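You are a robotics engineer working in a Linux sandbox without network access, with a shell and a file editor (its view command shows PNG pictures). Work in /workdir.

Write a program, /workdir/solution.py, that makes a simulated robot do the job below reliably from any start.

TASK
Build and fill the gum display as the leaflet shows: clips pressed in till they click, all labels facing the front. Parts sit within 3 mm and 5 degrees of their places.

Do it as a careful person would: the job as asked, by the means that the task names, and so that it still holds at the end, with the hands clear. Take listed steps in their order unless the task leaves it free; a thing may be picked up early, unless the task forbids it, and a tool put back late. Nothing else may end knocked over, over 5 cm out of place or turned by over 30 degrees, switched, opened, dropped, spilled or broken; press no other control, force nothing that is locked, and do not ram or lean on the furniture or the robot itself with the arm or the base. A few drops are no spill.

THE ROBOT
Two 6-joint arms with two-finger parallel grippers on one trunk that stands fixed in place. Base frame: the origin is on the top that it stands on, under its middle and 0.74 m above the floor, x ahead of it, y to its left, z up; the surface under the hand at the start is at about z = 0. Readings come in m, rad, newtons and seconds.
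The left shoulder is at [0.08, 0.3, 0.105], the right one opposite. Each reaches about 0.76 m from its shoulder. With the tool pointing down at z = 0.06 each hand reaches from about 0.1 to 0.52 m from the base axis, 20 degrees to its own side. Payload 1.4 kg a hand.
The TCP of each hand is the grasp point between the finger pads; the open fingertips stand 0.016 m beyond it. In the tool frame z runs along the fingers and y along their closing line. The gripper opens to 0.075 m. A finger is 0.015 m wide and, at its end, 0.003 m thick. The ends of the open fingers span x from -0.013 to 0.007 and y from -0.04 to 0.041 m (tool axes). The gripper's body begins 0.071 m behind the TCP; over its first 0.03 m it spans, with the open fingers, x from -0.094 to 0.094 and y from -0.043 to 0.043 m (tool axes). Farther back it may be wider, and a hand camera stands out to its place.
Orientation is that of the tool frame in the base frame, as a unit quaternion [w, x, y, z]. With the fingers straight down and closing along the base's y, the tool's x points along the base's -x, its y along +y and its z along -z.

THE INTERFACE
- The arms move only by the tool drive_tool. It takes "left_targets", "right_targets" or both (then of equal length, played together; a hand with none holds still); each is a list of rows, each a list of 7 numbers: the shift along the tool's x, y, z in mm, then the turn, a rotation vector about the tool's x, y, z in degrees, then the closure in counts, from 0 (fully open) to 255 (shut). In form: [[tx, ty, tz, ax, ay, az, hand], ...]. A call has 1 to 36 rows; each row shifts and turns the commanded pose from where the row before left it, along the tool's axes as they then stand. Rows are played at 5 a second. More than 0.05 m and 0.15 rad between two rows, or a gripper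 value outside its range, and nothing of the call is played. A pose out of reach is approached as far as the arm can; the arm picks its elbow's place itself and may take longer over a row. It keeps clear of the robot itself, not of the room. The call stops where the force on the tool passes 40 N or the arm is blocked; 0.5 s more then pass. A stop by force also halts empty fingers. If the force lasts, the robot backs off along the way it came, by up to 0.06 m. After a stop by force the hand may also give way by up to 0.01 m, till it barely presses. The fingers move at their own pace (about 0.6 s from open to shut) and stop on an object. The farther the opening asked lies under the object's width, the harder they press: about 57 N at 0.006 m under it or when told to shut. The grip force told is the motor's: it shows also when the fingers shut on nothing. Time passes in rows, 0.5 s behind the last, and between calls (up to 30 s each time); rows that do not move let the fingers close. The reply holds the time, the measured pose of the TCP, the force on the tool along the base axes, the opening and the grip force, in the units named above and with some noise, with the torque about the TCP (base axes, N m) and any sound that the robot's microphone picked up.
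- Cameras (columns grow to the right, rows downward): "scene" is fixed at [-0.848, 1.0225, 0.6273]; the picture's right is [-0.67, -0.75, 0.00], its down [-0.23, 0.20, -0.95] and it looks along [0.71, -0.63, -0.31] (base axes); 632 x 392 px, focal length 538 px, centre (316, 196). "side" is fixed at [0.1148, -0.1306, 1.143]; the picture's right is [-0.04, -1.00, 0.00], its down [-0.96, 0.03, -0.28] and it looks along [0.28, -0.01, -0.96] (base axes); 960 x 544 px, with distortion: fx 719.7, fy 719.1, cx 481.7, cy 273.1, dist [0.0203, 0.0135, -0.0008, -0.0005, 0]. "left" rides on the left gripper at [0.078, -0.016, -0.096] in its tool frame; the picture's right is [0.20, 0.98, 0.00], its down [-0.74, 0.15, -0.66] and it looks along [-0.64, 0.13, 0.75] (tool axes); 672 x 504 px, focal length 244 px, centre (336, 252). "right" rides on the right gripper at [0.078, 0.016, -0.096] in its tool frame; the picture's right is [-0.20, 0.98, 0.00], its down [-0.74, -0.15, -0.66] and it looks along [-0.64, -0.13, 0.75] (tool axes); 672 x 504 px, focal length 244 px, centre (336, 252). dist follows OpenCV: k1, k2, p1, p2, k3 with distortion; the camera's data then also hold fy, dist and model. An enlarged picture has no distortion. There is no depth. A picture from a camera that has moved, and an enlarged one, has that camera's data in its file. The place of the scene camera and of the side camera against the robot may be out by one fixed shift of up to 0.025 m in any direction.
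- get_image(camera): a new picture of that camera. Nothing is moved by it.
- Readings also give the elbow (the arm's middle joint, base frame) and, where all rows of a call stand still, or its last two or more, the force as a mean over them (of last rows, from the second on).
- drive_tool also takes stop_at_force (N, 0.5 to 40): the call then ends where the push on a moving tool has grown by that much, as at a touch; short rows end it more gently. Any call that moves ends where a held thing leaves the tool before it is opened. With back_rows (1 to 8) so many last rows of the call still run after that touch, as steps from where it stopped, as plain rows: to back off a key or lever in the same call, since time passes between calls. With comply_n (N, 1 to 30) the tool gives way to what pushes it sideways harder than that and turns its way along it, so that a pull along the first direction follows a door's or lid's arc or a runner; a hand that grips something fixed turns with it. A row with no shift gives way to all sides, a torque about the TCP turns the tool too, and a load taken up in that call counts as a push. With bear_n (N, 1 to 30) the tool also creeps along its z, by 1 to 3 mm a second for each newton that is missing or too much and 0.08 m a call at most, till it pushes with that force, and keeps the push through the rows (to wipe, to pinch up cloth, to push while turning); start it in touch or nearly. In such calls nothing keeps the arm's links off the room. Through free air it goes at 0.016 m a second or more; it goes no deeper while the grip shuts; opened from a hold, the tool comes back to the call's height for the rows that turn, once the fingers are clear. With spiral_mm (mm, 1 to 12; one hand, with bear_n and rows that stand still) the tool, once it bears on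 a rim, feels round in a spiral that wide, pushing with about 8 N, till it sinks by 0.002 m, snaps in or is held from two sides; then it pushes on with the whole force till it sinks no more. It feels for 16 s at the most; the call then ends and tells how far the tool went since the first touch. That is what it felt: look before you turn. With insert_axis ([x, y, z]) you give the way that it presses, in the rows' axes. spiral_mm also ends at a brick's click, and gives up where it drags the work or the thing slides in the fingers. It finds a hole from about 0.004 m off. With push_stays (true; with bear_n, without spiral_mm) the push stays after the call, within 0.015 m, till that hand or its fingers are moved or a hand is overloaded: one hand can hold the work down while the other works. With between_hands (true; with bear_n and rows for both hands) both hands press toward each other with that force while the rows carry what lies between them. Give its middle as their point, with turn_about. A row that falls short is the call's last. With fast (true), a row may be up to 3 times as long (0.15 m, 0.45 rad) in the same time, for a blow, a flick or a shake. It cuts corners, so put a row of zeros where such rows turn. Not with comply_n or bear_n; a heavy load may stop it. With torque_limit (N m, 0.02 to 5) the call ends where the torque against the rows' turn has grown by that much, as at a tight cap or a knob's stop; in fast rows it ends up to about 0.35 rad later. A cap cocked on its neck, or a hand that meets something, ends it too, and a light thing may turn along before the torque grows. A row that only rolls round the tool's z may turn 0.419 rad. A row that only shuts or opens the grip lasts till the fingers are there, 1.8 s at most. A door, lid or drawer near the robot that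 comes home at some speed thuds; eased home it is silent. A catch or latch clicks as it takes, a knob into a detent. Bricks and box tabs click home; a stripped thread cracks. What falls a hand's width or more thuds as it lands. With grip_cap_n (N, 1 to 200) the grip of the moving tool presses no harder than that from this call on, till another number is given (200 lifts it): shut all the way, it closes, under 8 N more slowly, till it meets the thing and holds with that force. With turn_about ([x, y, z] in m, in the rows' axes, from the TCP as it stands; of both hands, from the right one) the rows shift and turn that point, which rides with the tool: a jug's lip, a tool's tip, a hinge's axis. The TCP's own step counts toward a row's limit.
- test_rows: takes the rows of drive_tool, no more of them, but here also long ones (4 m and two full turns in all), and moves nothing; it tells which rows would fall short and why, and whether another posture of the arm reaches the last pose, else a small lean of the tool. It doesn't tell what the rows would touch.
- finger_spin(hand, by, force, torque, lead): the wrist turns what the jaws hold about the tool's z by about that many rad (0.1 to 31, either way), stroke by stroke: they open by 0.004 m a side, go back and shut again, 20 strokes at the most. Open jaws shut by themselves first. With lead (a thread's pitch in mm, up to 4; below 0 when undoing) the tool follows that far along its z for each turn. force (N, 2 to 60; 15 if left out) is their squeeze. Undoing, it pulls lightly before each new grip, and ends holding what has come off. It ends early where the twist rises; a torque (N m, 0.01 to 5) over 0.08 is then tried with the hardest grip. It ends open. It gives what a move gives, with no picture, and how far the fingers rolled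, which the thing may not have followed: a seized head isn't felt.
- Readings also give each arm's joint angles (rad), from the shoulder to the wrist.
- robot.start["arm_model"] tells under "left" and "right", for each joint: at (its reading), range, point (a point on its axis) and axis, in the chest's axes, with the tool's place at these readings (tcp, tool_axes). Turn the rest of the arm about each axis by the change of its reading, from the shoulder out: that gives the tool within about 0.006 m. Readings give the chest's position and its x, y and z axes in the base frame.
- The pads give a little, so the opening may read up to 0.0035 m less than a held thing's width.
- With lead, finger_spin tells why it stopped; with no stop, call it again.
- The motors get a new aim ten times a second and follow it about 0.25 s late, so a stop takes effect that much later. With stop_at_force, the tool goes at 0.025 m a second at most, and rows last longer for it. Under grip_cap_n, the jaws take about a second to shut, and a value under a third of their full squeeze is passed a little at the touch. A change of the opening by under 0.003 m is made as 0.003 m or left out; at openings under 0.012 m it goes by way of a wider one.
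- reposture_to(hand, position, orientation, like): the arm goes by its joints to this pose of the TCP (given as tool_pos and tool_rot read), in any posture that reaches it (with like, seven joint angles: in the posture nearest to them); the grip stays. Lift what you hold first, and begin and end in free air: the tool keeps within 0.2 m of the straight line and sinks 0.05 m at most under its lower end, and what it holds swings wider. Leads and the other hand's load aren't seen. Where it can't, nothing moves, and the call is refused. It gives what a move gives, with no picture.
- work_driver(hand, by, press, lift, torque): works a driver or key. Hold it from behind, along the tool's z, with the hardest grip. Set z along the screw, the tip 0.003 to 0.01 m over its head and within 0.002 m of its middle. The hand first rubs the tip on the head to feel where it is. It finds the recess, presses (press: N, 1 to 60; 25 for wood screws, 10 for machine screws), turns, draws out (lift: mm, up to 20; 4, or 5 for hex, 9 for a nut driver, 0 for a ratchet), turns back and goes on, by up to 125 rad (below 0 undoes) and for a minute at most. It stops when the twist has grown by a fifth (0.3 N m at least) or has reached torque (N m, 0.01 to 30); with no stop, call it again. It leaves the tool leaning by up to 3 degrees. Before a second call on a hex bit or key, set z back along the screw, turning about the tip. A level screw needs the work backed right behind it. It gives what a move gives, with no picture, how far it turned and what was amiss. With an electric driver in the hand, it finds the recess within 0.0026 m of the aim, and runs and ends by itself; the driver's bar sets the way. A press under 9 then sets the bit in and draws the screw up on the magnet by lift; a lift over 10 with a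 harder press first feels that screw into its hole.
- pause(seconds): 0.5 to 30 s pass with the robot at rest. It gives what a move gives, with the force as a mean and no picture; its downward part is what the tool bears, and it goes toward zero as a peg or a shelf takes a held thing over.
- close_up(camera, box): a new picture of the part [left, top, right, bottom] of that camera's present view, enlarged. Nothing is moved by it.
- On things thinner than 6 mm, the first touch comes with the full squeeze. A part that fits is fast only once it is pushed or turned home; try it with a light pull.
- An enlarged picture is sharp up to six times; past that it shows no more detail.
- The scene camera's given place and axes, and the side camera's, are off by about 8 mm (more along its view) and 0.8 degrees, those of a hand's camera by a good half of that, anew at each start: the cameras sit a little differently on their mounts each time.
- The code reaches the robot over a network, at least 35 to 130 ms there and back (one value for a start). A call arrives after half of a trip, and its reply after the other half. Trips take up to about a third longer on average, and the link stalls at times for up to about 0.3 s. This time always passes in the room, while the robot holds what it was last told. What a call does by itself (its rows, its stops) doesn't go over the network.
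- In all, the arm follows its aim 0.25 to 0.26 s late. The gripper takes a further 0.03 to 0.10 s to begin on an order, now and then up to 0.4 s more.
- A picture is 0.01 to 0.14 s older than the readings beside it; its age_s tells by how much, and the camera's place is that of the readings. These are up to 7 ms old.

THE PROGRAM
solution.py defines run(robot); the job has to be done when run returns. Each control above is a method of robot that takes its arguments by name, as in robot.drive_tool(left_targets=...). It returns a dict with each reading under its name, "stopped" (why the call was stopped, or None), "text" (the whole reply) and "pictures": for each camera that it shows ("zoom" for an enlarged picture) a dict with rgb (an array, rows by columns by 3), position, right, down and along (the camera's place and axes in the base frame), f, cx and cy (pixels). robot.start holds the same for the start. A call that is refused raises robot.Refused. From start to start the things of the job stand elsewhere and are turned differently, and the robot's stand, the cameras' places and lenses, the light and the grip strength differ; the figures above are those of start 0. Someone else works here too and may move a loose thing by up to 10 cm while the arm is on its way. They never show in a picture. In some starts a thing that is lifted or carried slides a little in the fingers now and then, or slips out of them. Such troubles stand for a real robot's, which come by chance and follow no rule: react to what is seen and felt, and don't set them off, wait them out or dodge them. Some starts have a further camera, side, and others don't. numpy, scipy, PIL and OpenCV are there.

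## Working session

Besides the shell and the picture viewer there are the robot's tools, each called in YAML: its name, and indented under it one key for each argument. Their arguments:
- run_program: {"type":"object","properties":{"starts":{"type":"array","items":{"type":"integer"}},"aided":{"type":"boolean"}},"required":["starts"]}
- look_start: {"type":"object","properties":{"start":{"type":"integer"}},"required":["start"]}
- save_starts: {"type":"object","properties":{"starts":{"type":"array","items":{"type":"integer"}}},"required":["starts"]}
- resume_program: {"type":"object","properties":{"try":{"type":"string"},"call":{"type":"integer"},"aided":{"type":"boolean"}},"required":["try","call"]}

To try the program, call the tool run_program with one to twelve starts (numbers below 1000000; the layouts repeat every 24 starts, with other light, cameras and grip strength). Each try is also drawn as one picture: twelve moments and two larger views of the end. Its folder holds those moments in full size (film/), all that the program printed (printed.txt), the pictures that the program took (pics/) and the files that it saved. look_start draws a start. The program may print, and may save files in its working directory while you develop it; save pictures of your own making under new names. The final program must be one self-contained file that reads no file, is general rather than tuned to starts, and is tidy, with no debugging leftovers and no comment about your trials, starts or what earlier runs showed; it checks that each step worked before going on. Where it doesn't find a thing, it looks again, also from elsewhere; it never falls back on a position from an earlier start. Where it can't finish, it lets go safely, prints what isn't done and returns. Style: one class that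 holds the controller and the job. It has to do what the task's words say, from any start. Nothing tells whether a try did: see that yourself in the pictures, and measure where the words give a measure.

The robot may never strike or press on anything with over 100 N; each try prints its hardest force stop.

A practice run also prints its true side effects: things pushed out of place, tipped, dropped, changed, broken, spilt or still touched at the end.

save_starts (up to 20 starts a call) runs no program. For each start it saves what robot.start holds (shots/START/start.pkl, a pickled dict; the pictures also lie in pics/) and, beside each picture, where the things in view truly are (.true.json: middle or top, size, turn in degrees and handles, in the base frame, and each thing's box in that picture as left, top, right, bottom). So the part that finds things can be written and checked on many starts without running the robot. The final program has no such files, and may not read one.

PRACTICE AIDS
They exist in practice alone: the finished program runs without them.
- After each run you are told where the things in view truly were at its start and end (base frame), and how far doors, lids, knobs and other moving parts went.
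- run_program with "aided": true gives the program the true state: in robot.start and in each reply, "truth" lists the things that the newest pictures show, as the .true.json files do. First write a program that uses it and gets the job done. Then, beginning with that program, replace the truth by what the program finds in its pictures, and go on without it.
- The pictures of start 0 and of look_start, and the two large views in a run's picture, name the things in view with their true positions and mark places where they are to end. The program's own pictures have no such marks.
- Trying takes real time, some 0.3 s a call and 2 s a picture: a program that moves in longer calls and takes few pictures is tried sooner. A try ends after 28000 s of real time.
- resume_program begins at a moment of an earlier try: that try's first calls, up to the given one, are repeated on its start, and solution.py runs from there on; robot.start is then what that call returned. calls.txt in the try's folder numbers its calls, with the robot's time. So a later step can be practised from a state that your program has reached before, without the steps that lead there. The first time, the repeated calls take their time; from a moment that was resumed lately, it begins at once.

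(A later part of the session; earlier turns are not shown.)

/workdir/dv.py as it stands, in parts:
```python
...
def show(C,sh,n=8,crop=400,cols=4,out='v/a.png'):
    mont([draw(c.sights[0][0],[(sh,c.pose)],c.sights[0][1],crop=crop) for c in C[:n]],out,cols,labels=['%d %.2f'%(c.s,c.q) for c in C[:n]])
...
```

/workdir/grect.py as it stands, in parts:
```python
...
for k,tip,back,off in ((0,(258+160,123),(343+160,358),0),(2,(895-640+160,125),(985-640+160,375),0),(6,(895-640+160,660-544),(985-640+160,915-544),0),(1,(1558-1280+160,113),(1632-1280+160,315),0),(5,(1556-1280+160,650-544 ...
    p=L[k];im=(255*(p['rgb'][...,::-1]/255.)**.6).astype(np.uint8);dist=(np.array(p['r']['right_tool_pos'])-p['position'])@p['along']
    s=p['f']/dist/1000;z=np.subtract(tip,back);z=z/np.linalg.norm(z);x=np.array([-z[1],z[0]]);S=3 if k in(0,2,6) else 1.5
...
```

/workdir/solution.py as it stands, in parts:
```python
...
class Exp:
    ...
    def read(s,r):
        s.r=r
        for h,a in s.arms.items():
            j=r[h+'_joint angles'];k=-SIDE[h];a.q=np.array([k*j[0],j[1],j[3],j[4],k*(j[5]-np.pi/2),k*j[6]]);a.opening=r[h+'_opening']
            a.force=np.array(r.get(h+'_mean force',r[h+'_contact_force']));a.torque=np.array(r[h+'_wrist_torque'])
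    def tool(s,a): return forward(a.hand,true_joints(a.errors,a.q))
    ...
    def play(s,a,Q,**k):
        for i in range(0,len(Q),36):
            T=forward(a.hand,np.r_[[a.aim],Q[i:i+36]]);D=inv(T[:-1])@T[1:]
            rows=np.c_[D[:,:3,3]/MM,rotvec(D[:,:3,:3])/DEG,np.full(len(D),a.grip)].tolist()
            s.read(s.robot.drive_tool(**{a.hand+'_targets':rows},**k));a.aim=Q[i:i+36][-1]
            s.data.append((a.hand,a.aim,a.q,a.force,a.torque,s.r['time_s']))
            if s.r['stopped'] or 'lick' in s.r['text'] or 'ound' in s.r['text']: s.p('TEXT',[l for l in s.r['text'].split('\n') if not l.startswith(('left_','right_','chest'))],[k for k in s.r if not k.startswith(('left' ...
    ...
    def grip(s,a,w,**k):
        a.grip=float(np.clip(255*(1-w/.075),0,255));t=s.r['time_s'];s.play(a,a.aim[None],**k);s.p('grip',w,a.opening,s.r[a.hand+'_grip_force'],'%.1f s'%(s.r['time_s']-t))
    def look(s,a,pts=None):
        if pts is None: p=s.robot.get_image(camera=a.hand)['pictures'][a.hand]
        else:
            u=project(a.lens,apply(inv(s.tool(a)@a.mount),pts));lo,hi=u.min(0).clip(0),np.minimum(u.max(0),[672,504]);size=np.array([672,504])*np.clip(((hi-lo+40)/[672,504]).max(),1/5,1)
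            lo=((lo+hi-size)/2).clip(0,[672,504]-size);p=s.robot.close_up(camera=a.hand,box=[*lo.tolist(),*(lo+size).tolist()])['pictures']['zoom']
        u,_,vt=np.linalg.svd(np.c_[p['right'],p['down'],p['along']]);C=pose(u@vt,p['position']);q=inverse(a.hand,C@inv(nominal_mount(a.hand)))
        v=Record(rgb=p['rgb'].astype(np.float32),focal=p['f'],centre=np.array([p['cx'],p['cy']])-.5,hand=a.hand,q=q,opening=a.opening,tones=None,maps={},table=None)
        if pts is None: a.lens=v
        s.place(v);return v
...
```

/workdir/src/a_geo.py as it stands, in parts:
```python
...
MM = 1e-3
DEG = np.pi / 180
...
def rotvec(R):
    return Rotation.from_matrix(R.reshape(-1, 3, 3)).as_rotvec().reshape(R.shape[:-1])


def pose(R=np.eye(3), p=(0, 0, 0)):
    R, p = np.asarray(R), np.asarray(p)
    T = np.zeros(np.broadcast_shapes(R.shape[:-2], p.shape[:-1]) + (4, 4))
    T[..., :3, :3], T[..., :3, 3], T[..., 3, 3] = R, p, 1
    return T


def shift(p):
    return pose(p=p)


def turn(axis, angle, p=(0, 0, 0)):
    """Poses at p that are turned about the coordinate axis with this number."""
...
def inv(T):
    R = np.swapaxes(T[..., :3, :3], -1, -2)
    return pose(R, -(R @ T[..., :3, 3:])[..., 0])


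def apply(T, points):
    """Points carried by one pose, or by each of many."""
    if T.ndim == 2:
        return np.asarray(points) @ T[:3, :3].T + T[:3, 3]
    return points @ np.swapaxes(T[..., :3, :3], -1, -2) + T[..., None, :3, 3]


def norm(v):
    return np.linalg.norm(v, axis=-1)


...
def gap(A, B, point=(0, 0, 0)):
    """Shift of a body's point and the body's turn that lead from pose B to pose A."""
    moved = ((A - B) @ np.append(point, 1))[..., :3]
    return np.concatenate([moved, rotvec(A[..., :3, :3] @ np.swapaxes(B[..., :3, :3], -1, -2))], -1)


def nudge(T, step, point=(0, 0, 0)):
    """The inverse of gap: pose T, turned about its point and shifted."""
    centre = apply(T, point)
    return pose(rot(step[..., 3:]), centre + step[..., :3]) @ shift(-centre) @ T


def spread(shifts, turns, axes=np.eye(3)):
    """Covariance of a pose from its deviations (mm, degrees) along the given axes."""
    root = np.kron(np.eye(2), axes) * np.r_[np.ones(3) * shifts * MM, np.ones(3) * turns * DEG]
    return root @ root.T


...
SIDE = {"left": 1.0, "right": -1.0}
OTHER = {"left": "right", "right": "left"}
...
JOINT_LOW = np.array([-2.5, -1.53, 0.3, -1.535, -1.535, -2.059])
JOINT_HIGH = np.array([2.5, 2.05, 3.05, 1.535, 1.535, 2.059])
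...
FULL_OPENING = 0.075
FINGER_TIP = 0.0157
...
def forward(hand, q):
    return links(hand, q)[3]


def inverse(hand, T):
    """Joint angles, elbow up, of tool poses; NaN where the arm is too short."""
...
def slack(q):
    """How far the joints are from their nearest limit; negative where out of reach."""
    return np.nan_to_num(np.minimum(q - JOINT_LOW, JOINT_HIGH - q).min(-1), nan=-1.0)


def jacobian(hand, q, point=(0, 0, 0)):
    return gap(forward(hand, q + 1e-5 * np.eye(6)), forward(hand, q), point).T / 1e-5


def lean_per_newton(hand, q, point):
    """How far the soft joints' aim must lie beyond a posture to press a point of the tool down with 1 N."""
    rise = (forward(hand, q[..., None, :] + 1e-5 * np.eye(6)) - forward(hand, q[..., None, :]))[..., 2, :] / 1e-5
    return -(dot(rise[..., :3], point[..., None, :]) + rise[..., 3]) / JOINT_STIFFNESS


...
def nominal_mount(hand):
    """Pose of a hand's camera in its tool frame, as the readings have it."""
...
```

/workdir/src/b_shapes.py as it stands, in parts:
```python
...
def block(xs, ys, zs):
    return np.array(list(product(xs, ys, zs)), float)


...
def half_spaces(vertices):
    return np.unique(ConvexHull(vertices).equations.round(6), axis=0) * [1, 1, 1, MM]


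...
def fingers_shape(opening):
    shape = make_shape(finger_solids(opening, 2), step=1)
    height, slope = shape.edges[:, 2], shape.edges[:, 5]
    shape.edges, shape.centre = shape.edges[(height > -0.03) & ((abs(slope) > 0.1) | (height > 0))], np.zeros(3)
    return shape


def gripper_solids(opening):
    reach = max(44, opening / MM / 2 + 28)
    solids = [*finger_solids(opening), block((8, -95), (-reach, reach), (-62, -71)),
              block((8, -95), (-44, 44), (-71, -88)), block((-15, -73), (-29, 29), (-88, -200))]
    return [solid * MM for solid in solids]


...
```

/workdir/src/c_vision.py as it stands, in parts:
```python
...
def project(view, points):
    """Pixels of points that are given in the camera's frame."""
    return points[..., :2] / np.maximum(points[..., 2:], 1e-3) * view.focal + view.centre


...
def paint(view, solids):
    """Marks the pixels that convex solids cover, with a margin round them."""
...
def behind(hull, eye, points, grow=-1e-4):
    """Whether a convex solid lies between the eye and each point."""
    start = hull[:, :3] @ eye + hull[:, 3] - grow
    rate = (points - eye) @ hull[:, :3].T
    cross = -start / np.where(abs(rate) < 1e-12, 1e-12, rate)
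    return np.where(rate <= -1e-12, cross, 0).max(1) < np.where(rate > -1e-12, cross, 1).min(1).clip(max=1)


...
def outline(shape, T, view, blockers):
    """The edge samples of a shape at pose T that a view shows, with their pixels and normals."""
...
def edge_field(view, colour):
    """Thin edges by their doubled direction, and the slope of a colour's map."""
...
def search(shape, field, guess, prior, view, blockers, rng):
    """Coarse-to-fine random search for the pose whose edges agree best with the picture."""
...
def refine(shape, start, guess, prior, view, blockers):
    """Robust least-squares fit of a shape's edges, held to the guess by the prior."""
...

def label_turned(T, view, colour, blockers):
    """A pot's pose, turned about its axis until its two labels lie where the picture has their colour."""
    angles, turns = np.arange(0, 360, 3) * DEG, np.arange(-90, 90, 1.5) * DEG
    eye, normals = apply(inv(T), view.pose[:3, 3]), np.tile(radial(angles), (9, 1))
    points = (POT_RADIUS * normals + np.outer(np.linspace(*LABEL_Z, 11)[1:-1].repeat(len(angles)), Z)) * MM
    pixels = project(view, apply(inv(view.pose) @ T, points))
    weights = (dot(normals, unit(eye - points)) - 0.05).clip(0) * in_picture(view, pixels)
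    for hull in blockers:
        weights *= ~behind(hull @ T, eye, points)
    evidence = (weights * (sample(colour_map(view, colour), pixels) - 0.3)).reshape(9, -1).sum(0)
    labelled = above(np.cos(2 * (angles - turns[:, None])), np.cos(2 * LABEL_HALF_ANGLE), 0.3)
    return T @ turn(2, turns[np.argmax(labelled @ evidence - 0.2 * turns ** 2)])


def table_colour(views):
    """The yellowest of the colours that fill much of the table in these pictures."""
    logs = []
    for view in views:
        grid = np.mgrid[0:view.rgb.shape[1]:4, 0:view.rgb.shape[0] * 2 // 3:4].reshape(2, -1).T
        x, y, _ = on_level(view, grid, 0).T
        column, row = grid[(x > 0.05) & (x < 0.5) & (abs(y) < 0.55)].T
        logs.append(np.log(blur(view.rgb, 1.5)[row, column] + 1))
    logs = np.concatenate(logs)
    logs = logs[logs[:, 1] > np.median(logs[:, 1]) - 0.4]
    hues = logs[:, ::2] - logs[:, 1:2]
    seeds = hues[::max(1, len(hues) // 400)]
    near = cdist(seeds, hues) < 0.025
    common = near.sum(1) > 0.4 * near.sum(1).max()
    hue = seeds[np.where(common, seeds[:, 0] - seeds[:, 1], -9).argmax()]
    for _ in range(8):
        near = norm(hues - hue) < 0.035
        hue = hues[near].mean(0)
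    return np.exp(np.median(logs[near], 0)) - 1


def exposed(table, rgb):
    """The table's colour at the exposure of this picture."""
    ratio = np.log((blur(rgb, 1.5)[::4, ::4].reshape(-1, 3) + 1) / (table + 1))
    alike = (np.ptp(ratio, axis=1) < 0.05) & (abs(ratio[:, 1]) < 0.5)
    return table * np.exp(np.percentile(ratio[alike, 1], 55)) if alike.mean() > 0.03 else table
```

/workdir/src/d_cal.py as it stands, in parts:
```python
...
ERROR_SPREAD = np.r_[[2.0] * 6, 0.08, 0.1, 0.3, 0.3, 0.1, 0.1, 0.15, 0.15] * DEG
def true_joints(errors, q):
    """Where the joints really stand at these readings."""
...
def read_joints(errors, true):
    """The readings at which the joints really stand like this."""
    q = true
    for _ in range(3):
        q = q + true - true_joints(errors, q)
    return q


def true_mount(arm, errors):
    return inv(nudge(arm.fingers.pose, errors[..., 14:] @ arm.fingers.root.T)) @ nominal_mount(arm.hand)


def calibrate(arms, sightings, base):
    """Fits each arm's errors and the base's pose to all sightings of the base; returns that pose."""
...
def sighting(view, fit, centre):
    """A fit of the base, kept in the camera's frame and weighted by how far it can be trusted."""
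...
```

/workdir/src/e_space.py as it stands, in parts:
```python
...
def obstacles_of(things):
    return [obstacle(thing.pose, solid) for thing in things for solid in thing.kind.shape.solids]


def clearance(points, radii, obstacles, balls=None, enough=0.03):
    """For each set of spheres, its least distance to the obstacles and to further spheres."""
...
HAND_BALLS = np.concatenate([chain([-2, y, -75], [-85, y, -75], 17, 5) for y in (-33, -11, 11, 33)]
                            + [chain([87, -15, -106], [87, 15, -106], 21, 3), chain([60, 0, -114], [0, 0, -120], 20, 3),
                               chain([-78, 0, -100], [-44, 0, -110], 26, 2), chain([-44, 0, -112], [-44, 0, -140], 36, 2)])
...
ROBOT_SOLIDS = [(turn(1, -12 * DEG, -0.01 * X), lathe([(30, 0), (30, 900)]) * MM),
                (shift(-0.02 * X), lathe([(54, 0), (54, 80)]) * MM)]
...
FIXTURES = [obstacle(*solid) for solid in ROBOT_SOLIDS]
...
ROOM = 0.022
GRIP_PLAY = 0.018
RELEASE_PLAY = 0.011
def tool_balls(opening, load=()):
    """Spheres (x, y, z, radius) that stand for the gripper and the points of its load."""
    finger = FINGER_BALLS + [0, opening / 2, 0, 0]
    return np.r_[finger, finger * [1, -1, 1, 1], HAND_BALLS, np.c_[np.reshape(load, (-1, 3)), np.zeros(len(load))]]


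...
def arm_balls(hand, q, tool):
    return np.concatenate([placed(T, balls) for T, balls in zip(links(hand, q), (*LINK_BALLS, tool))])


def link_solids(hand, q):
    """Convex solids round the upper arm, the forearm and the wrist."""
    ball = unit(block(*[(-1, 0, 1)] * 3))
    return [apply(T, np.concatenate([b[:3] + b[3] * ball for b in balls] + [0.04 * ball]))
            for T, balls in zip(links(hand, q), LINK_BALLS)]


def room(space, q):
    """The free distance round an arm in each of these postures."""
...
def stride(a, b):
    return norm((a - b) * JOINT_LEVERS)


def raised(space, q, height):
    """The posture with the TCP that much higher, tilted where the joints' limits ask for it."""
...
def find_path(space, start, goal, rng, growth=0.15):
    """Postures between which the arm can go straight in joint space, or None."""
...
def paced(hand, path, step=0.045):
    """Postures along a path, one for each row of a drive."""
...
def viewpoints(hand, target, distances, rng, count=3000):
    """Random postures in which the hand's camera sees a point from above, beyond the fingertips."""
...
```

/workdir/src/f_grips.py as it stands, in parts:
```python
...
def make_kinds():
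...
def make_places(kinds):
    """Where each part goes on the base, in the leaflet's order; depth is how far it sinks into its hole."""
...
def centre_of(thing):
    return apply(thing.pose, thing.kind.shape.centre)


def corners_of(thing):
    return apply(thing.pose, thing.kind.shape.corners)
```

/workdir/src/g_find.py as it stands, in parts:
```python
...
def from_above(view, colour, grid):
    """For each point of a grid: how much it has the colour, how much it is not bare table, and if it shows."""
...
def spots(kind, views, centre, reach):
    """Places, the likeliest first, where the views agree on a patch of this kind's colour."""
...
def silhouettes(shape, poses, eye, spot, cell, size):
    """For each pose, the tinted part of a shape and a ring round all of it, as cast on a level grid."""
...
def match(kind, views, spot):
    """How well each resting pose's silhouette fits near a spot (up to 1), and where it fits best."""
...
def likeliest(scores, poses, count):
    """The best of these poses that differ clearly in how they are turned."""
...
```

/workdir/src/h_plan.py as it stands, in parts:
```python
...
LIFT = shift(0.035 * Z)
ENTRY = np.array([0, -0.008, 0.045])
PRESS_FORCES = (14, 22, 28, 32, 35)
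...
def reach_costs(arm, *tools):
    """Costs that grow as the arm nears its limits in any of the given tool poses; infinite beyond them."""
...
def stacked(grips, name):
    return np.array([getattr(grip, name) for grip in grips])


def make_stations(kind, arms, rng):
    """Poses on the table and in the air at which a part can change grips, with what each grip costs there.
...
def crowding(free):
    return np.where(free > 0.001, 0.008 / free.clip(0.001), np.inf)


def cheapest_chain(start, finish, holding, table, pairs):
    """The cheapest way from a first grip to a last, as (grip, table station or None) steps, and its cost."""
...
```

```bash
cd /workdir && python - <<'E'
s=open('src/c_vision.py').read()
s=s.replace('''def label_turned(T, view, colour, blockers):
    """A pot's pose, turned about its axis until its two labels lie where the picture has their colour."""''','''def label_turn(T, view, colour, blockers):
    """The turn of a pot about its axis that brings its two labels to where the picture has their colour."""''')
s=s.replace("    return T @ turn(2, turns[","    return turn(2, turns[")
open('src/c_vision.py','w').write(s)
E
cat > src/i_job.py <<'E'
# ---------------------------------------------------------------- the controller and the job

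PICTURE = np.array([672, 504])
SURVEY = ((1.5, 0.6, -1.9), (0.8, 0.6, -1.9), (0, 0.6, -1.9), (-0.8, 0.5, -1.9), (-0.9, -0.6, 1.9), (0, -0.6, 1.9))
WORKSPACE = np.array([0.38, 0, 0]), (0.42, 0.9)
DITHER = np.outer([1, -0.8, 0.6, -0.4, 0], [0.5, 0.8, -0.8, 0.8, 0.6, 0.6]) * DEG
GOOD_FIT = 0.55


def high_posture(hand, yaw, lean, roll):
    """A posture well above everything on the table; the right arm mirrors the left."""
    return np.array([yaw * SIDE[hand], -0.2, 1.5, 1.45, lean * SIDE[hand], roll * SIDE[hand]])


class DisplayBuilder:
    """Finds the parts with the hand cameras and sets them into the display's base.

    Poses are true ones, in the base frame; an arm's q and aim are joint angles as its motors read them.
    A step that does not work out raises RuntimeError.
    """

    def __init__(self, robot):
        self.robot = robot
        self.rng = np.random.default_rng(0)
        self.kinds = make_kinds()
        self.places = make_places(self.kinds)
        self.things = []
        self.base = None
        self.arms = {hand: Record(hand=hand, errors=np.zeros(20), mount=nominal_mount(hand), table=None, load=None,
                                  grip=None, asked_opening=FULL_OPENING, trim=np.zeros(6), adrift=True)
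                     for hand in SIDE}
        self.read(robot.start)
        for arm in self.arms.values():
            arm.aim = arm.q

    # ------------------------------------------------------------ moving

    def read(self, reply):
        for hand, arm in self.arms.items():
            arm.joints, arm.opening = reply[hand + "_joint angles"], reply[hand + "_opening"]
            q = (np.delete(arm.joints, 2) - [0, 0, 0, 0, np.pi / 2, 0]) * np.where([1, 0, 0, 0, 1, 1], -SIDE[hand], 1)
            arm.q = q + np.linalg.pinv(jacobian(hand, q)[:3]) @ (reply[hand + "_tool_pos"] - forward(hand, q)[:3, 3])
            if arm.load:
                arm.load.pose = self.tool(arm) @ inv(arm.grip.pose)

    def tool(self, arm):
        return forward(arm.hand, true_joints(arm.errors, arm.q))

    def drive(self, arm, postures):
        """Plays a row for each posture; returns whether a click was heard."""
        clicked = False
        for chunk in np.array_split(postures, (len(postures) + 35) // 36):
            T = forward(arm.hand, np.r_[[arm.aim], chunk])
            steps = inv(T[:-1]) @ T[1:]
            closure = 255 * np.clip(1 - arm.asked_opening / FULL_OPENING, 0, 1)
            rows = np.c_[steps[:, :3, 3] / MM, rotvec(steps[:, :3, :3]) / DEG, np.full(len(steps), closure)]
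            reply = self.robot.drive_tool(**{arm.hand + "_targets": rows.tolist()})
            self.read(reply)
            clicked |= "snap" in str(reply.get("heard"))
            arm.aim = chunk[-1]
            if reply["stopped"]:
                arm.aim, arm.trim, arm.adrift = arm.q, np.zeros(6), True
                if not clicked:
                    raise RuntimeError(f"the {arm.hand} arm was stopped: {reply['stopped']}")
        return clicked

    def set_opening(self, arm, opening):
        arm.asked_opening = opening
        self.drive(arm, arm.aim[None])

    def space(self, arm, opening, ignored=(), load=(), other=None):
        offset = arm.errors[:6] * ERROR_SPREAD[:6]
        things = [thing for thing in self.things if not any(thing is item for item in ignored)]
        return Record(hand=arm.hand, tool=tool_balls(opening, load), obstacles=FIXTURES + obstacles_of(things),
                      other=other, floor=0.0, low=JOINT_LOW + offset + 0.02, high=JOINT_HIGH + offset - 0.02)

    def present_space(self, arm):
        other = self.arms[OTHER[arm.hand]]
        load = apply(inv(arm.grip.pose), arm.load.kind.points) if arm.load else ()
        return self.space(arm, max(arm.opening, arm.asked_opening), [arm.load], load,
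                          arm_balls(other.hand, true_joints(other.errors, other.q), tool_balls(other.opening)))

    def posture(self, arm, T):
        """The readings at which the tool has these poses."""
        q = read_joints(arm.errors, inverse(arm.hand, T))
        if (slack(q) < -0.01).any():
            raise RuntimeError(f"the {arm.hand} arm cannot reach")
        return q.clip(JOINT_LOW, JOINT_HIGH)

    def travel(self, arm, q):
        """Goes to a posture by a way that keeps clear of everything known."""
        path = find_path(self.present_space(arm), *true_joints(arm.errors, np.array([arm.q, q])), self.rng)
        if not path:
            raise RuntimeError(f"no free way for the {arm.hand} arm")
        arm.trim = np.zeros(6)
        self.drive(arm, paced(arm.hand, [arm.aim, *read_joints(arm.errors, np.array(path[1:]))]))

    def slide(self, arm, T, gain=0.0, step=0.015):
        """Goes straight to a pose; the gain is the share of the arm's present lag that is made up for."""
        arm.trim = arm.trim + gain * (arm.aim - arm.trim - arm.q) if gain else np.zeros(6)
        start = self.tool(arm)
        way = gap(T, start)
        poses = nudge(start, np.linspace(0 * way, way, int(norm(way[:3]) / 0.012) + 2)[1:])
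        path = (self.posture(arm, poses) + arm.trim).clip(JOINT_LOW, JOINT_HIGH)
        self.drive(arm, paced(arm.hand, [arm.aim, *path], step))

    def settle(self, arm, T, points, tolerance, tries):
        """Goes to a pose until the given points of the tool are within a tolerance (x, y, z) of their places."""
        for gain in [1.0] + [0.6] * (tries - 1):
            self.slide(arm, T, gain)
            if norm((apply(self.tool(arm), points) - apply(T, points)) / tolerance).max() < 1:
                break

    def press(self, arm, T, force):
        """Bears down on the held part with the tool at pose T; returns whether it clicked."""
        q = self.posture(arm, T)
        aim = q + arm.trim + force * lean_per_newton(arm.hand, q, inv(arm.grip.pose)[:3, 3])
        rows = np.r_[paced(arm.hand, [arm.aim, aim], 0.008), aim + DITHER * (force / 15 + 0.5)]
        return self.drive(arm, rows.clip(JOINT_LOW, JOINT_HIGH))

    def park(self, arm):
        """Takes an arm out of the way, and sets its commanded pose anew if a stop has made that unsure."""
        q = high_posture(arm.hand, 1.0, 0, 0)
        if stride(arm.aim, q) > 0.01:
            self.travel(arm, q)
        if arm.adrift:
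            T = forward(arm.hand, q)
            quaternion = np.roll(Rotation.from_matrix(T[:3, :3]).as_quat(), 1)
            self.read(self.robot.reposture_to(hand=arm.hand, position=T[:3, 3].tolist(),
                                              orientation=quaternion.tolist(), like=arm.joints))
            arm.aim, arm.adrift = q, False

    def make_way(self, arm):
        self.park(self.arms[OTHER[arm.hand]])

    # ------------------------------------------------------------ seeing

    def look(self, arm, around=None):
        """A picture from the hand's camera, enlarged round the given points if there are any."""
        if around is None:
            picture = self.robot.get_image(camera=arm.hand)["pictures"][arm.hand]
        else:
            pixels = project(arm.lens, apply(inv(self.tool(arm) @ arm.mount), around)).clip(0, PICTURE)
            size = PICTURE * np.clip(((np.ptp(pixels, axis=0) + 50) / PICTURE).max(), 0.2, 1)
            corner = ((pixels.min(0) + pixels.max(0) - size) / 2).clip(0, PICTURE - size)
            picture = self.robot.close_up(camera=arm.hand, box=np.r_[corner, corner + size].tolist())["pictures"]["zoom"]
        axes = Rotation.from_matrix(np.c_[picture["right"], picture["down"], picture["along"]]).as_matrix()
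        other = self.arms[OTHER[arm.hand]]
        view = Record(rgb=np.float32(picture["rgb"]), focal=picture["f"], hand=arm.hand, opening=arm.opening,
                      centre=np.array([picture["cx"], picture["cy"]]) - 0.5, tones=None, maps={},
                      q=inverse(arm.hand, pose(axes, picture["position"]) @ inv(nominal_mount(arm.hand))),
                      other=(other, other.q, other.opening))
        if around is None:
            arm.lens = Record(focal=view.focal, centre=view.centre)
        return self.placed_view(view)

    def placed_view(self, view):
        """Gives a view its camera's pose and the robot's solids, by what is now known of the arms' errors."""
        arm = self.arms[view.hand]
        view.tool = forward(arm.hand, true_joints(arm.errors, view.q))
        view.pose = view.tool @ arm.mount
        view.robot = [apply(*solid) for solid in ROBOT_SOLIDS]
        for each, q, opening in ((arm, view.q, view.opening), view.other):
            q = true_joints(each.errors, q)
            view.robot += link_solids(each.hand, q) + [apply(forward(each.hand, q), s) for s in gripper_solids(opening)]
        if arm.table is not None:
            view.table = exposed(arm.table, view.rgb)
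        return view

    def cover(self, views, but=None):
        """Hides the robot and the known things from the search for silhouettes."""
        solids = [apply(t.pose, solid) for t in self.things if t is not but for solid in t.kind.shape.solids]
        for view in views:
            view.covered = paint(view, view.robot + solids)

    def blockers(self, view, thing):
        """Half spaces of the solids that may hide part of a thing in a view."""
        hulls = [half_spaces(solid / MM) for solid in view.robot]
        hulls += [hull @ inv(t.pose) for t in self.things if t is not thing for hull in t.kind.shape.hulls]
        points = apply(thing.pose, thing.kind.points)
        return [hull - [0, 0, 0, 1.5 * MM] for hull in hulls if behind(hull, view.pose[:3, 3], points, 0.02).any()]

    def fit(self, view, thing, prior, guesses=None):
        """The best fit of a thing's edges to a view, begun at its known pose or at each of the guesses."""
        kind, fits, blockers = thing.kind, [], self.blockers(view, thing)
        field = edge_field(view, "dark" if kind.name == "base" else kind.colour)
        for guess in [thing.pose] * 2 if guesses is None else guesses:
            found = search(kind.shape, field, guess, prior, view, blockers, self.rng)
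            if kind.name.endswith("pot"):
                guess, found = [guess, found] @ label_turn(found, view, kind.colour, blockers)
            fits.append(refine(kind.shape, found, guess, 4 * prior, view, blockers))
        return max(fits, key=lambda fit: fit.quality)

    def measure(self, arm, thing, prior):
        """The pose of a thing that should be in the camera's view, in the tool's frame."""
        view = self.look(arm, corners_of(thing))
        fit = self.fit(view, thing, prior)
        if fit.quality < GOOD_FIT + 0.15:
            fit = max(fit, self.fit(view, thing, 9 * prior, [thing.pose] * 5), key=lambda fit: fit.quality)
        if fit.quality < GOOD_FIT:
            raise RuntimeError(f"the {thing.kind.name} is not where it should be")
        return inv(view.tool) @ fit.pose

    def measure_load(self, arm):
        """Finds how the held part sits in the fingers."""
        arm.grip.pose = inv(self.measure(arm, arm.load, spread([1.5, 0.7, 1.5], [1.5, 3, 1], self.tool(arm)[:3, :3])))
        arm.load.pose = self.tool(arm) @ inv(arm.grip.pose)

    def go_and_see(self, arm, thing, before):
        """Brings the camera to where it has a clear view of a thing, unlike the postures before."""
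        centre, radius = centre_of(thing), thing.kind.shape.radius
        q, steepness = viewpoints(arm.hand, centre, (0.19 + 0.6 * radius, 0.27 + 0.8 * radius), self.rng)
        costs = 3 * abs(steepness - 0.82) + stride(q, arm.q)
        if before:
            costs -= 0.8 * cdist(q, before).min(1)
        q = q[np.argsort(costs)[:400]]
        space = self.present_space(arm)
        space.floor = 0.07
        q = q[room(space, q) > ROOM]
        if not len(q):
            raise RuntimeError(f"the {arm.hand} camera cannot get a view of the {thing.kind.name}")
        sight = np.linspace(centre, (forward(arm.hand, q) @ arm.mount)[:, :3, 3], 20, axis=1)
        clear = clearance(sight, 0, self.space(arm, 0, [thing]).obstacles)
        before.append(q[np.argmax(clear > clear.max() - 0.005)])
        self.make_way(arm)
        self.travel(arm, read_joints(arm.errors, before[-1]).clip(JOINT_LOW, JOINT_HIGH))

    def survey(self, wander=0.0):
        """Pictures of the whole table from both hands."""
        views = []
        for arm in self.arms.values():
            self.make_way(arm)
            arm.asked_opening = FULL_OPENING
            for yaw, lean, roll in SURVEY:
                self.travel(arm, high_posture(arm.hand, yaw + self.rng.uniform(-wander, wander), lean, roll))
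                views.append(self.look(arm))
        return views

    def learn_cameras(self, views):
        """Finds each camera's colour cast from the table, and its seat from the fingers that it sees."""
        shape, prior = fingers_shape(FULL_OPENING), spread(4, 0.35)
        for arm in self.arms.values():
            own = [view for view in views if view.hand == arm.hand]
            arm.table, fits = table_colour(own), []
            for view in own:
                self.placed_view(view).pose = nominal_mount(arm.hand)
                found = search(shape, edge_field(view, "dark"), np.eye(4), prior, view, [], self.rng)
                fits.append(refine(shape, found, np.eye(4), prior, view, []))
            fits = sorted(fits, key=lambda fit: -fit.quality)[:3]
            arm.fingers = Record(pose=nudge(np.eye(4), gap(stacked(fits, "pose"), np.eye(4)).mean(0)),
                                 root=np.linalg.cholesky(fits[0].covariance + spread(0.3, 0.1)))
            arm.mount = true_mount(arm, arm.errors)

    def find_base(self, views):
        """Finds the base, and the errors of both arms from how it looks to them in many postures."""
        kind, found = self.kinds["base"], []
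        self.cover([self.placed_view(view) for view in views])
        for view in views:
            for spot in spots(kind, [view], *WORKSPACE)[:2]:
                scores, poses = match(kind, [view], spot)
                if scores.max() > 0.35:
                    guess = Record(kind=kind, pose=poses[scores.argmax()])
                    quarters = guess.pose @ turn(2, np.arange(4) * np.pi / 2)
                    found.append((self.fit(view, guess, spread([6, 6, 10], [1.5, 1.5, 3]), quarters), view))
        best = max((fit for fit, _ in found), key=lambda fit: fit.quality, default=None)
        if not best or best.quality < GOOD_FIT:
            raise RuntimeError("the base is not in sight")
        level = turn(2, np.arctan2(best.pose[1, 0], best.pose[0, 0]), best.pose[:3, 3] * [1, 1, 0])
        sightings = [sighting(view, fit, kind.shape.centre) for fit, view in found
                     if fit.quality > best.quality - 0.12 and norm(gap(fit.pose, level)) < 0.3]
        self.base = Record(kind=kind, pose=calibrate(self.arms, sightings, level))
        self.take_stock(views)
        for arm in self.arms.values():
            before = []
            for _ in range(5):
                self.go_and_see(arm, self.base, before)
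                view = self.look(arm, corners_of(self.base))
                J = jacobian(arm.hand, view.q, apply(inv(view.tool), centre_of(self.base)))
                fit = self.fit(view, self.base, J @ J.T * DEG ** 2 + spread(3, 0.3), [self.base.pose] * 3)
                if fit.quality > 0.7:
                    sightings.append(sighting(view, fit, kind.shape.centre))
                    self.base.pose = calibrate(self.arms, sightings, self.base.pose)

    def discover(self, names, views, least):
        """Adds things of the named kinds where their silhouettes fit best, the clearest first."""
        def rated(name, spot):
            scores, poses = match(self.kinds[name], views, spot)
            return Record(name=name, spot=spot, score=scores.max(), pose=poses[scores.argmax()])

        self.cover(views)
        candidates = [rated(name, spot) for name in sorted(set(names))
                      for spot in spots(self.kinds[name], views, *WORKSPACE)[:4 * names.count(name) + 4]]
        while candidates and max(c.score for c in candidates) > least:
            best = max(candidates, key=lambda c: c.score)
            self.things.append(Record(kind=self.kinds[best.name], pose=best.pose))
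            names.remove(best.name)
            self.cover(views)
            reach = 2.5 * self.kinds[best.name].shape.radius
            candidates = [rated(c.name, c.spot) if norm(c.spot - best.spot) < reach else c
                          for c in candidates if c.name in names]

    def polish(self, thing, views, prior):
        """Corrects a thing's place on the table by its edges in the views that show most of it."""
        def shown(view):
            return len(outline(thing.kind.shape, thing.pose, view, self.blockers(view, thing)).points)

        fits = [self.fit(view, thing, prior) for view in sorted(views, key=shown)[-3:]]
        centre = thing.kind.shape.centre
        step = np.median(gap(stacked(fits, "pose"), thing.pose, centre), 0)
        thing.pose = nudge(thing.pose, step * [1, 1, 0, 0, 0, 1], centre)

    def take_stock(self, views):
        """Finds everything on the table that is not yet part of the display."""
        self.things = [self.base] + [place.thing for place in self.places if place.thing]
        self.cover([self.placed_view(view) for view in views])
        beyond = centre_of(self.base) + [(x, y, 0.1) for x in (0.25, 0.4) for y in (-0.15, 0, 0.15)]
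        scores, poses = max((match(self.kinds["leaflet"], views, spot) for spot in beyond), key=lambda m: m[0].max())
        self.things.append(Record(kind=self.kinds["leaflet"], pose=poses[scores.argmax()]))
        self.polish(self.things[-1], views, spread([12, 12, 3], [0.5, 0.5, 3]))
        self.discover(["carton"] * 2, views, 0.25)
        self.discover(["holder"], views, 0.15)
        wanted = [place.kind.name for place in self.places if not place.thing]
        if "sign" in wanted and self.things[-1].kind.name == "holder" and self.sign_in(self.things[-1], views):
            wanted.remove("sign")
        self.discover(wanted, views, 0.25)

    def sign_in(self, holder, views):
        """Adds the sign if its print shows above its holder."""
        kind, best = self.kinds["sign"], (0, None)
        for T in holder.pose @ turn(2, [0, np.pi], 0.004 * Z):
            plate = apply(T, block(range(-80, 81, 8), [0], range(125, 166, 5)) * MM)[:, None]
            share = [from_above(view, kind.colour, plate)[0].mean() for view in views
                     if apply(inv(T), view.pose[:3, 3])[1] < -0.03]
            best = max(best, (max(share, default=0), T), key=lambda item: item[0])
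        if best[0] > 0.2:
            self.things.append(Record(kind=kind, pose=best[1]))
            self.polish(self.things[-1], views, spread([6, 6, 2], [0.5, 0.5, 3]))
        return best[0] > 0.2

    def loose(self):
        return [thing for thing in self.things
                if thing.kind.grips and not any(place.thing is thing for place in self.places)]

    def follow(self, thing, view):
        """Moves a loose part to where a view shows it, at its place or near it."""
        self.cover([view], thing)
        centre, best = centre_of(thing), 0.2
        for spot in [centre] + spots(thing.kind, [view], centre * [1, 1, 0], (0.15, 0.15))[:4]:
            scores, poses = match(thing.kind, [view], spot)
            scores -= norm((spot - centre)[:2]) + 0.04 * norm(gap(poses, thing.pose)[:, 3:]).clip(max=1.5)
            if scores.max() > best:
                best, found = scores.max(), poses[scores.argmax()]
            if best > 0.5:
                break
        if best > 0.2:
            thing.pose = found

    def inspect(self, arm, thing):
        """Takes a close look at a loose part and its neighbours; from elsewhere again if it does not show."""
        before, in_holder = [], centre_of(thing)[2] > 0.07
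        for _ in range(3):
            self.go_and_see(arm, thing, before)
            view = self.look(arm)
            for each in sorted(self.loose(), key=lambda each: each is thing):
                if norm(centre_of(each) - centre_of(thing)) < 0.2 and centre_of(each)[2] < 0.07:
                    self.follow(each, view)
            view, guesses = self.look(arm, corners_of(thing)), [thing.pose] * 4
            if not in_holder:
                self.cover([view], thing)
                guesses = likeliest(*match(thing.kind, [view], centre_of(thing)), 5)
            fit = self.fit(view, thing, spread([4, 4, 3], [1, 1, 4]), guesses)
            if fit.quality > GOOD_FIT:
                thing.pose = fit.pose
                return
        self.things = [each for each in self.things if each is not thing]
        raise RuntimeError(f"the {thing.kind.name} is not where it was")

    # ------------------------------------------------------------ planning

    def grip_costs(self, arm, grips, thing, T, place=None):
        """What it costs to take or leave a part at pose T with each grip; infinite where that cannot be done."""
        holds = stacked(grips, "pose")
        tools, backs = T @ holds, T @ holds @ stacked(grips, "back")
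        lift = shift(self.base.pose[:3, :3] @ ENTRY) if place else LIFT
        costs = reach_costs(arm, tools, backs, lift @ tools)
        for width in np.unique(stacked(grips, "width")[np.isfinite(costs)]):
            chosen = np.isfinite(costs) & (stacked(grips, "width") == width)
            q = np.linspace(*inverse(arm.hand, np.array([tools[chosen], backs[chosen]])), 3).reshape(-1, 6)
            opening = width + (RELEASE_PLAY if place else GRIP_PLAY)
            whole, others = self.space(arm, opening, [thing]), self.space(arm, opening, [thing, self.base])
            whole.floor, others.floor = apply(T, thing.kind.shape.corners)[:, 2].min(), -0.015
            free = np.where(room(whole, q) > 0.001, room(others, q), 0)
            costs[chosen] += crowding(free.reshape(3, -1).min(0))
        if place and place.clips:
            chosen = np.isfinite(costs)
            q = inverse(arm.hand, tools[chosen])
            lean = PRESS_FORCES[-1] * lean_per_newton(arm.hand, q, inv(holds[chosen])[:, :3, 3])
            costs[chosen] += 3 * norm(lean[:, 3:]) + 20 * (0.03 - slack(read_joints(arm.errors, q) + lean)).clip(0)
        return np.where(stacked(grips, "seats") | (not place), costs, np.inf)

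    def free_stations(self, thing):
        """The costs of the grips at the stations on the table, where there is room for the part."""
        stations = thing.kind.stations
        obstacles = FIXTURES + obstacles_of(each for each in self.things if each is not thing)
        free = clearance(apply(stations.table, thing.kind.points[::4]), 0, obstacles, enough=0.06)
        return stations.table_costs + np.float32(2 * crowding(free - 0.02))[:, None]

    def meeting(self, thing, costs, *hands):
        """The best station in the air at which two (arm, grip) can both hold a part, or None."""
        air = thing.kind.stations.air
        costs = costs + 8 * (0.2 - norm(air[:, :2, 3] - self.base.pose[:2, 3])).clip(0)
        for T in air[np.argsort(costs)[:min(40, np.isfinite(costs).sum())]]:
            ways = [inverse(arm.hand, T @ grip.pose @ shift(np.outer([0, 0.6, 1.3], grip.back[:3, 3])))
                    for arm, grip in hands]
            fine = all(slack(read_joints(arm.errors, q)).min() > 0.03 for (arm, _), q in zip(hands, ways))
            for (arm, grip), q, (other, its_grip), its_q in zip(hands, ways, hands[::-1], ways[::-1]):
                space = self.space(arm, grip.width + GRIP_PLAY, [thing], apply(inv(grip.pose), thing.kind.points))
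                fine = fine and room(space, q).min() > ROOM
                space.tool, space.obstacles = tool_balls(grip.width + GRIP_PLAY), []
                space.other = arm_balls(other.hand, its_q[0], tool_balls(its_grip.width))
                fine = fine and room(space, q).min() > 0.003
                space.tool = HAND_BALLS
                fine = fine and room(space, q).min() > 0.012
            if fine:
                return T
        return None

    def plan(self, thing, place):
        """The first step of the cheapest way to bring a part to its place, or None if there is no way.

        A step names the arm and its grip, and where the part goes: into its place, to the taker or onto the table.
        """
        kind, arms = thing.kind, list(self.arms.values())
        kind.stations = kind.stations or make_stations(kind, arms, self.rng)
        hands = [(arm, grip) for arm in arms for grip in kind.grips]
        holder = next((arm for arm in arms if arm.load is thing), None)
        if holder:
            held = next(k for k, (arm, grip) in enumerate(hands) if arm is holder and grip is holder.grip.pattern)
            hands[held] = holder, holder.grip
            start = np.where(np.arange(len(hands)) == held, 0, np.inf)
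        else:
            start = np.concatenate([self.grip_costs(arm, kind.grips, thing, thing.pose) for arm in arms])
        goals = place.pose @ kind.twins
        finish = np.array([np.concatenate([
            self.grip_costs(arm, [grip for each, grip in hands if each is arm], thing, self.base.pose @ goal, place)
            for arm in arms]) for goal in goals])
        holding = np.array([grip.cost for _, grip in hands])
        table, pairs = self.free_stations(thing), kind.stations.pair_costs.copy()
        for _ in range(150):
            chain, cost = cheapest_chain(start, finish.min(0), holding, table, pairs)
            if not np.isfinite(cost):
                break
            steps = []
            for (this, station), (then, _) in zip(chain, chain[1:]):
                if station is None:
                    T = self.meeting(thing, kind.stations.air_costs[:, [this, then]].sum(1), hands[this], hands[then])
                    steps.append(Record(action="pass", pose=T, taker=hands[then]) if T is not None else None)
                    if T is None:
                        pairs[this, then] = np.inf
                else:
                    T = kind.stations.table[station]
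                    possible = np.isfinite([self.grip_costs(arm, kind.grips, thing, T) for arm in arms]).ravel()
                    table[station, ~possible] = np.inf
                    steps.append(Record(action="rest", pose=T) if possible[[this, then]].all() else None)
            steps.append(Record(action="seat", pose=goals[finish[:, chain[-1][0]].argmin()]))
            if all(steps):
                steps[0].arm, steps[0].grip = hands[chain[0][0]]
                steps[0].cost = cost
                return steps[0]
        return None

    # ------------------------------------------------------------ handling the parts

    def grasp(self, arm, thing, grip, standoff, prior):
        """Comes up to a part, looks at it once more and closes the fingers on it."""
        arm.asked_opening = grip.width + GRIP_PLAY
        self.travel(arm, self.posture(arm, thing.pose @ grip.pose @ grip.back @ shift(-standoff * Z)))
        T = self.tool(arm) @ self.measure(arm, thing, prior) @ grip.pose
        self.slide(arm, T @ grip.back @ shift(0.013 * Z))
        self.settle(arm, T, np.array([FINGER_TIP * Z]), 1.2 * MM, 4)
        miss = gap(inv(T) @ self.tool(arm), np.eye(4)) * [1, 0, 1, 0, 1, 0]
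        self.set_opening(arm, 0)
        if not max(grip.width - 4 * MM, 0.6 * MM) < arm.opening < grip.width + 2.5 * MM:
            raise RuntimeError(f"the fingers did not get the {thing.kind.name}")
        arm.load, arm.grip = thing, Record(**{**vars(grip), "pose": grip.pose @ nudge(np.eye(4), miss), "pattern": grip})

    def let_go(self, arm):
        """Takes the push off the held part, opens and backs away from it."""
        self.drive(arm, paced(arm.hand, [arm.aim, arm.q], 0.02))
        arm.load = None
        self.set_opening(arm, arm.grip.width + RELEASE_PLAY)
        self.slide(arm, self.tool(arm) @ arm.grip.back)

    def pick(self, arm, thing, grip):
        self.make_way(arm)
        self.grasp(arm, thing, grip, 0, spread(3, 1))
        self.slide(arm, LIFT @ self.tool(arm), step=0.01)
        self.measure_load(arm)

    def hand_over(self, giver, T, taker, grip):
        self.travel(giver, self.posture(giver, T @ giver.grip.pose))
        self.grasp(taker, giver.load, grip, 0.008, spread(4, 1.5))
        self.let_go(giver)
        self.park(giver)
        self.measure_load(taker)

    def set_down(self, arm, T):
        thing, tool = arm.load, T @ arm.grip.pose
        self.travel(arm, self.posture(arm, LIFT @ tool))
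        self.slide(arm, shift(0.008 * Z) @ tool)
        self.press(arm, tool, 2)
        self.let_go(arm)
        thing.pose = T

    def lower_into(self, arm, place, goal):
        """Sets the held part into its place by sight; returns the tool's pose with the part home."""
        self.travel(arm, self.posture(arm, self.base.pose @ shift(ENTRY) @ goal @ arm.grip.pose))
        base = self.base.pose
        for _ in range(5):
            self.slide(arm, base @ shift([0, -0.001, place.depth + 0.013]) @ goal @ arm.grip.pose)
            self.measure_load(arm)
            base = self.tool(arm) @ self.measure(arm, self.base, spread(3, 0.7))
            home = base @ goal @ arm.grip.pose
            corners = place.kind.shape.corners
            sole = apply(inv(arm.grip.pose), corners[corners[:, 2] < MM])
            self.slide(arm, shift((place.depth + 0.007) * Z) @ home, 1.0)
            self.settle(arm, shift((place.depth + 0.003) * Z) @ home, sole, np.array([0.7, 0.7, 2.5]) * MM, 6)
            place.clicked = self.press(arm, home, 4 if place.depth else 1.5)
            height = (apply(self.tool(arm), sole) - apply(home, sole))[:, 2].mean()
            if place.clicked or height < 2.6 * MM:
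                return home
        raise RuntimeError(f"the {place.kind.name} does not go into its place")

    def seat(self, arm, place, goal):
        thing, home = arm.load, self.lower_into(arm, place, goal)
        if place.clips:
            place.clicked = place.clicked or any(self.press(arm, home, force) for force in PRESS_FORCES)
        self.let_go(arm)
        place.thing, thing.pose = thing, self.base.pose @ goal

    # ------------------------------------------------------------ the job

    def advance(self, place):
        """Takes up a part for a place, and seats it or leaves it where it can be taken better."""
        things = [thing for thing in self.loose() if thing.kind is place.kind]
        if not things:
            self.take_stock(self.survey(0.35))
            raise RuntimeError(f"no {place.kind.name} was in sight")
        plans = [(self.plan(thing, place), thing) for thing in things]
        step, thing = min(plans, key=lambda item: item[0].cost if item[0] else np.inf)
        self.inspect(step.arm if step else self.arms["left" if thing.pose[1, 3] > 0 else "right"], thing)
        for _ in range(6):
            step = self.plan(thing, place)
            if not step:
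                break
            if not step.arm.load:
                self.pick(step.arm, thing, step.grip)
            elif step.action == "pass":
                self.hand_over(step.arm, step.pose, *step.taker)
            elif step.action == "rest":
                return self.set_down(step.arm, step.pose)
            else:
                return self.seat(step.arm, place, step.pose)
        raise RuntimeError(f"no way to bring the {place.kind.name} to its place")

    def recover(self):
        """Gets both hands empty and clear after a step has gone wrong."""
        for arm in sorted(self.arms.values(), key=lambda arm: bool(arm.load)):
            if arm.load and arm.opening < 0.6 * MM:
                arm.load.pose, arm.load = shift(centre_of(arm.load) * [1, 1, 0]) @ arm.load.kind.rests[0], None
            if arm.load:
                self.put_away(arm)
            elif not arm.asked_opening:
                self.set_opening(arm, arm.opening + GRIP_PLAY)
            self.park(arm)

    def put_away(self, arm):
        """Sets the held part down on a free spot of the table."""
        thing, stations = arm.load, arm.load.kind.stations
        column = [each is arm and grip is arm.grip.pattern for each in self.arms.values() for grip in thing.kind.grips]
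        costs = self.free_stations(thing)[:, column.index(True)] + 3 * norm(stations.table[:, :3, 3] - thing.pose[:3, 3])
        for T in stations.table[np.argsort(costs)[:60]]:
            if np.isfinite(self.grip_costs(arm, [arm.grip], thing, T)):
                return self.set_down(arm, T)
        self.let_go(arm)

    def prepare(self):
        for arm in self.arms.values():
            path = [arm.q, raised(self.space(arm, 0), arm.q, 0.07), np.r_[arm.q[0], -0.1, 1.5, 1.4, 0, arm.q[5]]]
            self.drive(arm, paced(arm.hand, path))
        for arm in self.arms.values():
            self.park(arm)
        views = self.survey()
        self.learn_cameras(views)
        self.find_base(views)
        self.take_stock(views)

    def build(self):
        self.prepare()
        for place in self.places:
            for _ in range(6):
                try:
                    self.advance(place)
                except (RuntimeError, self.robot.Refused) as trouble:
                    print(trouble)
                    self.recover()
                if place.thing:
                    break
        for arm in self.arms.values():
            self.park(arm)


def run(robot):
    DisplayBuilder(robot).build()
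E
cat > src/z_dev.py <<'E'


# ======================= development hooks
import pickle,time,traceback,functools
np.set_printoptions(precision=2,suppress=True,linewidth=200)
U=np.r_[[1e3]*3,[180/np.pi]*3]
class Taped:
    def __init__(s,robot):
        s.robot=robot;s.start=robot.start;s.Refused=robot.Refused;s.n=0;s.t=0;s.wait=0;s.last=robot.start
        s.f=open('tape.pkl','wb') if not hasattr(robot,'offline') else None;s.put('start',{},robot.start)
    def put(s,name,k,r):
        if s.f: pickle.dump((name,k,{**r,'pictures':{c:{a:b for a,b in p.items() if a!='rgb'} for c,p in (r.get('pictures') or {}).items()}}),s.f);s.f.flush()
    def __getattr__(s,name):
        def call(**k):
            t=time.time();s.n+=1
            try: r=getattr(s.robot,name)(**k)
            except s.Refused as e: s.put(name,k,{'refused':str(e)});raise
            s.wait+=time.time()-t;s.put(name,k,r);s.t=r.get('time_s',s.t)
            if 'left_opening' in r: s.last=r
            return r
        return call
def xyz(T): return '(%d,%d,%d y%d t%d)'%(*(T[:3,3]*1e3),np.arctan2(T[1,0],T[0,0])/DEG,np.arccos(np.clip(T[2,2],-1,1))/DEG)
def gname(g): T=g.pose;return 'tip(%d,%d,%d) dir%s w%d'%(*(apply(T,FINGER_TIP*Z)*1e3),T[:3,2].round(1),g.width*1e3)
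class Dev(DisplayBuilder):
    def __init__(s,robot):
        s.log=open('log.txt','w');s.t0=time.time();super().__init__(Taped(robot))
    def p(s,*a): print('%d %.0fs'%(s.robot.n,s.robot.t),*a,file=s.log,flush=True)
    def drive(s,arm,Q):
        try: return super().drive(arm,Q)
        finally:
            r=s.robot.last
            if r.get('stopped') or r.get('heard'): s.p('  !!',r.get('stopped'),r.get('heard'))
            extra=[l for l in r['text'].split('\n') if l and not l.startswith(('left_','right_','chest','time_s','heard'))]
            if extra!=getattr(s,'extra',None) and len(' '.join(extra))>30: s.p('  text',' '.join(extra)[:300])
            s.extra=extra
    def travel(s,arm,q):
        super().travel(arm,q);e=abs(arm.q-arm.aim).max()/DEG
        if e>2.5: s.p('  LAG',arm.hand,(arm.q-arm.aim)/DEG)
    def fit(s,view,thing,prior,guesses=None):
        f=super().fit(view,thing,prior,guesses);sh=thing.kind.shape
        s.p('   fit',view.hand[0],thing.kind.name,'q%.2f'%f.quality,(gap(f.pose,thing.pose,sh.centre)*U).round(1),'sd',(np.sqrt(np.diag(f.covariance))*U).round(1))
        im=view.rgb.astype(np.uint8)[...,::-1].copy()
        for u in outline(sh,f.pose,view,s.blockers(view,thing)).pixels: cv2.circle(im,tuple((u*8).round().astype(int)),7,(0,0,255),-1,cv2.LINE_AA,3)
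        cv2.imwrite('fit_%04d_%s.jpg'%(s.robot.n,thing.kind.name.split()[-1]),im)
        return f
    def take_stock(s,views):
        super().take_stock(views);s.p('stock',len(s.things),*['%s%s'%(t.kind.name,xyz(t.pose)) for t in s.things]);s.p('errors',*[a.errors[:6]*2 for a in s.arms.values()])
        pickle.dump([(t.kind.name,t.pose) for t in s.things],open('stock%d.pkl'%sum(bool(p.thing) for p in s.places),'wb'))
    def plan(s,thing,place):
        t=time.time();r=super().plan(thing,place)
        s.p(' plan',thing.kind.name,xyz(thing.pose),r and '%s %s %s %s cost %.1f'%(r.arm.hand,gname(r.grip),r.action,xyz(r.pose),r.cost),'%.1fs'%(time.time()-t));return r
    def settle(s,arm,T,points,*a):
        n=s.robot.n;super().settle(arm,T,points,*a);s.p('  settle',s.robot.n-n,(gap(s.tool(arm),T,points.mean(0))*U).round(1))
    def press(s,arm,T,force):
        r=super().press(arm,T,force);s.p('  press',force,r,(gap(arm.grip.pose@inv(T)@s.tool(arm)@inv(arm.grip.pose),np.eye(4))*U).round(1),s.robot.last[arm.hand+'_contact_force']);return r
    def set_opening(s,arm,w):
        super().set_opening(arm,w)
        if not w: s.p('  shut',arm.hand,'%.1f'%(arm.opening*1e3),s.robot.last[arm.hand+'_grip_force'])
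    def grasp(s,arm,thing,grip,*a): s.p(' grasp',arm.hand,gname(grip));super().grasp(arm,thing,grip,*a)
    def advance(s,place):
        s.p('PLACE',place.kind.name,xyz(place.pose),'cpu %.0f'%(time.time()-s.t0-s.robot.wait))
        try: super().advance(place)
        except Exception as e: s.p('TROUBLE',e,[f.name for f in traceback.extract_tb(e.__traceback__)][2:]);raise
        s.p('DONE' if place.thing else 'RESTED',place.kind.name,'clicked' if place.clicked else 'NOCLICK' if place.clips else '')
E
cat > mk.sh <<'E'
cat src/a_geo.py src/b_shapes.py src/c_vision.py src/g_find.py src/d_cal.py src/e_space.py src/f_grips.py src/h_plan.py src/i_job.py "$@" > ${OUT:-solution.py}
E
cat > src/r_survey.py <<'E'
def run(robot):
    s=Dev(robot);s.prepare();s.p('cpu',time.time()-s.t0-s.robot.wait)
E
cat > src/r_all.py <<'E'
def run(robot):
    s=Dev(robot);s.build();s.p('END')
E
sh mk.sh src/z_dev.py src/r_survey.py; python - <<'E'
import time;t=time.time()
from solution import *
K=make_kinds();print(time.time()-t)
arms=[Record(hand=h,errors=np.zeros(20)) for h in SIDE];rng=np.random.default_rng(0)
for k in K.values():
    print(k.name,len(k.stances),len(k.rests),len(k.grips),len(k.points),sorted(set(round(-g.back[2,3]*1e3) for g in k.grips)))
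    if k.grips and not k.name.startswith(('str','lem')):
        t=time.time();S=make_stations(k,arms,rng);print('   ',time.time()-t,np.isfinite(S.table_costs).mean(),np.isfinite(S.air_costs).mean(),np.isfinite(S.pair_costs).sum(),S.pair_costs.min())
E
```

```text
1.9915783405303955
leaflet 1 24 0 86 []
carton 1 24 0 70 []
holder 1 24 0 63 []
base 1 24 0 90 []
divider 2 72 234 81 [26, 30, 34, 50, 54, 58, 62, 70, 74, 86, 94]
    4.185238838195801 0.096491452991453 0.10300587606837606 41186 2.9509788
rail 2 72 234 86 [26, 30, 38, 42, 46, 50, 54, 58, 62, 98]
    4.074646472930908 0.09695042735042735 0.104758547008547 43636 2.8821025
pusher 3 72 88 87 [34, 38, 42, 46, 50, 54, 58]
    1.070427417755127 0.0727090909090909 0.10320454545454545 3776 2.9895442
sign 3 144 138 85 [30, 34, 42, 58, 62, 66, 70, 78, 98, 102, 106, 110]
    1.519012451171875 0.0 0.08160235507246377 17128 2.875194
mint ticket 3 72 170 88 [26, 30, 34, 38, 42, 46, 50]
    2.588104248046875 0.08906352941176471 0.10601838235294117 14304 2.9925237
mint pot 2 36 360 85 [38, 42, 46, 50, 54]
    0.793339729309082 0.07452055555555556 0.12638888888888888 58 4.0267763
strawberry ticket 3 72 170 88 [26, 30, 34, 38, 42, 46, 50]
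strawberry pot 2 36 360 85 [38, 42, 46, 50, 54]
lemon ticket 3 72 170 88 [26, 30, 34, 38, 42, 46, 50]
lemon pot 2 36 360 85 [38, 42, 46, 50, 54]
```

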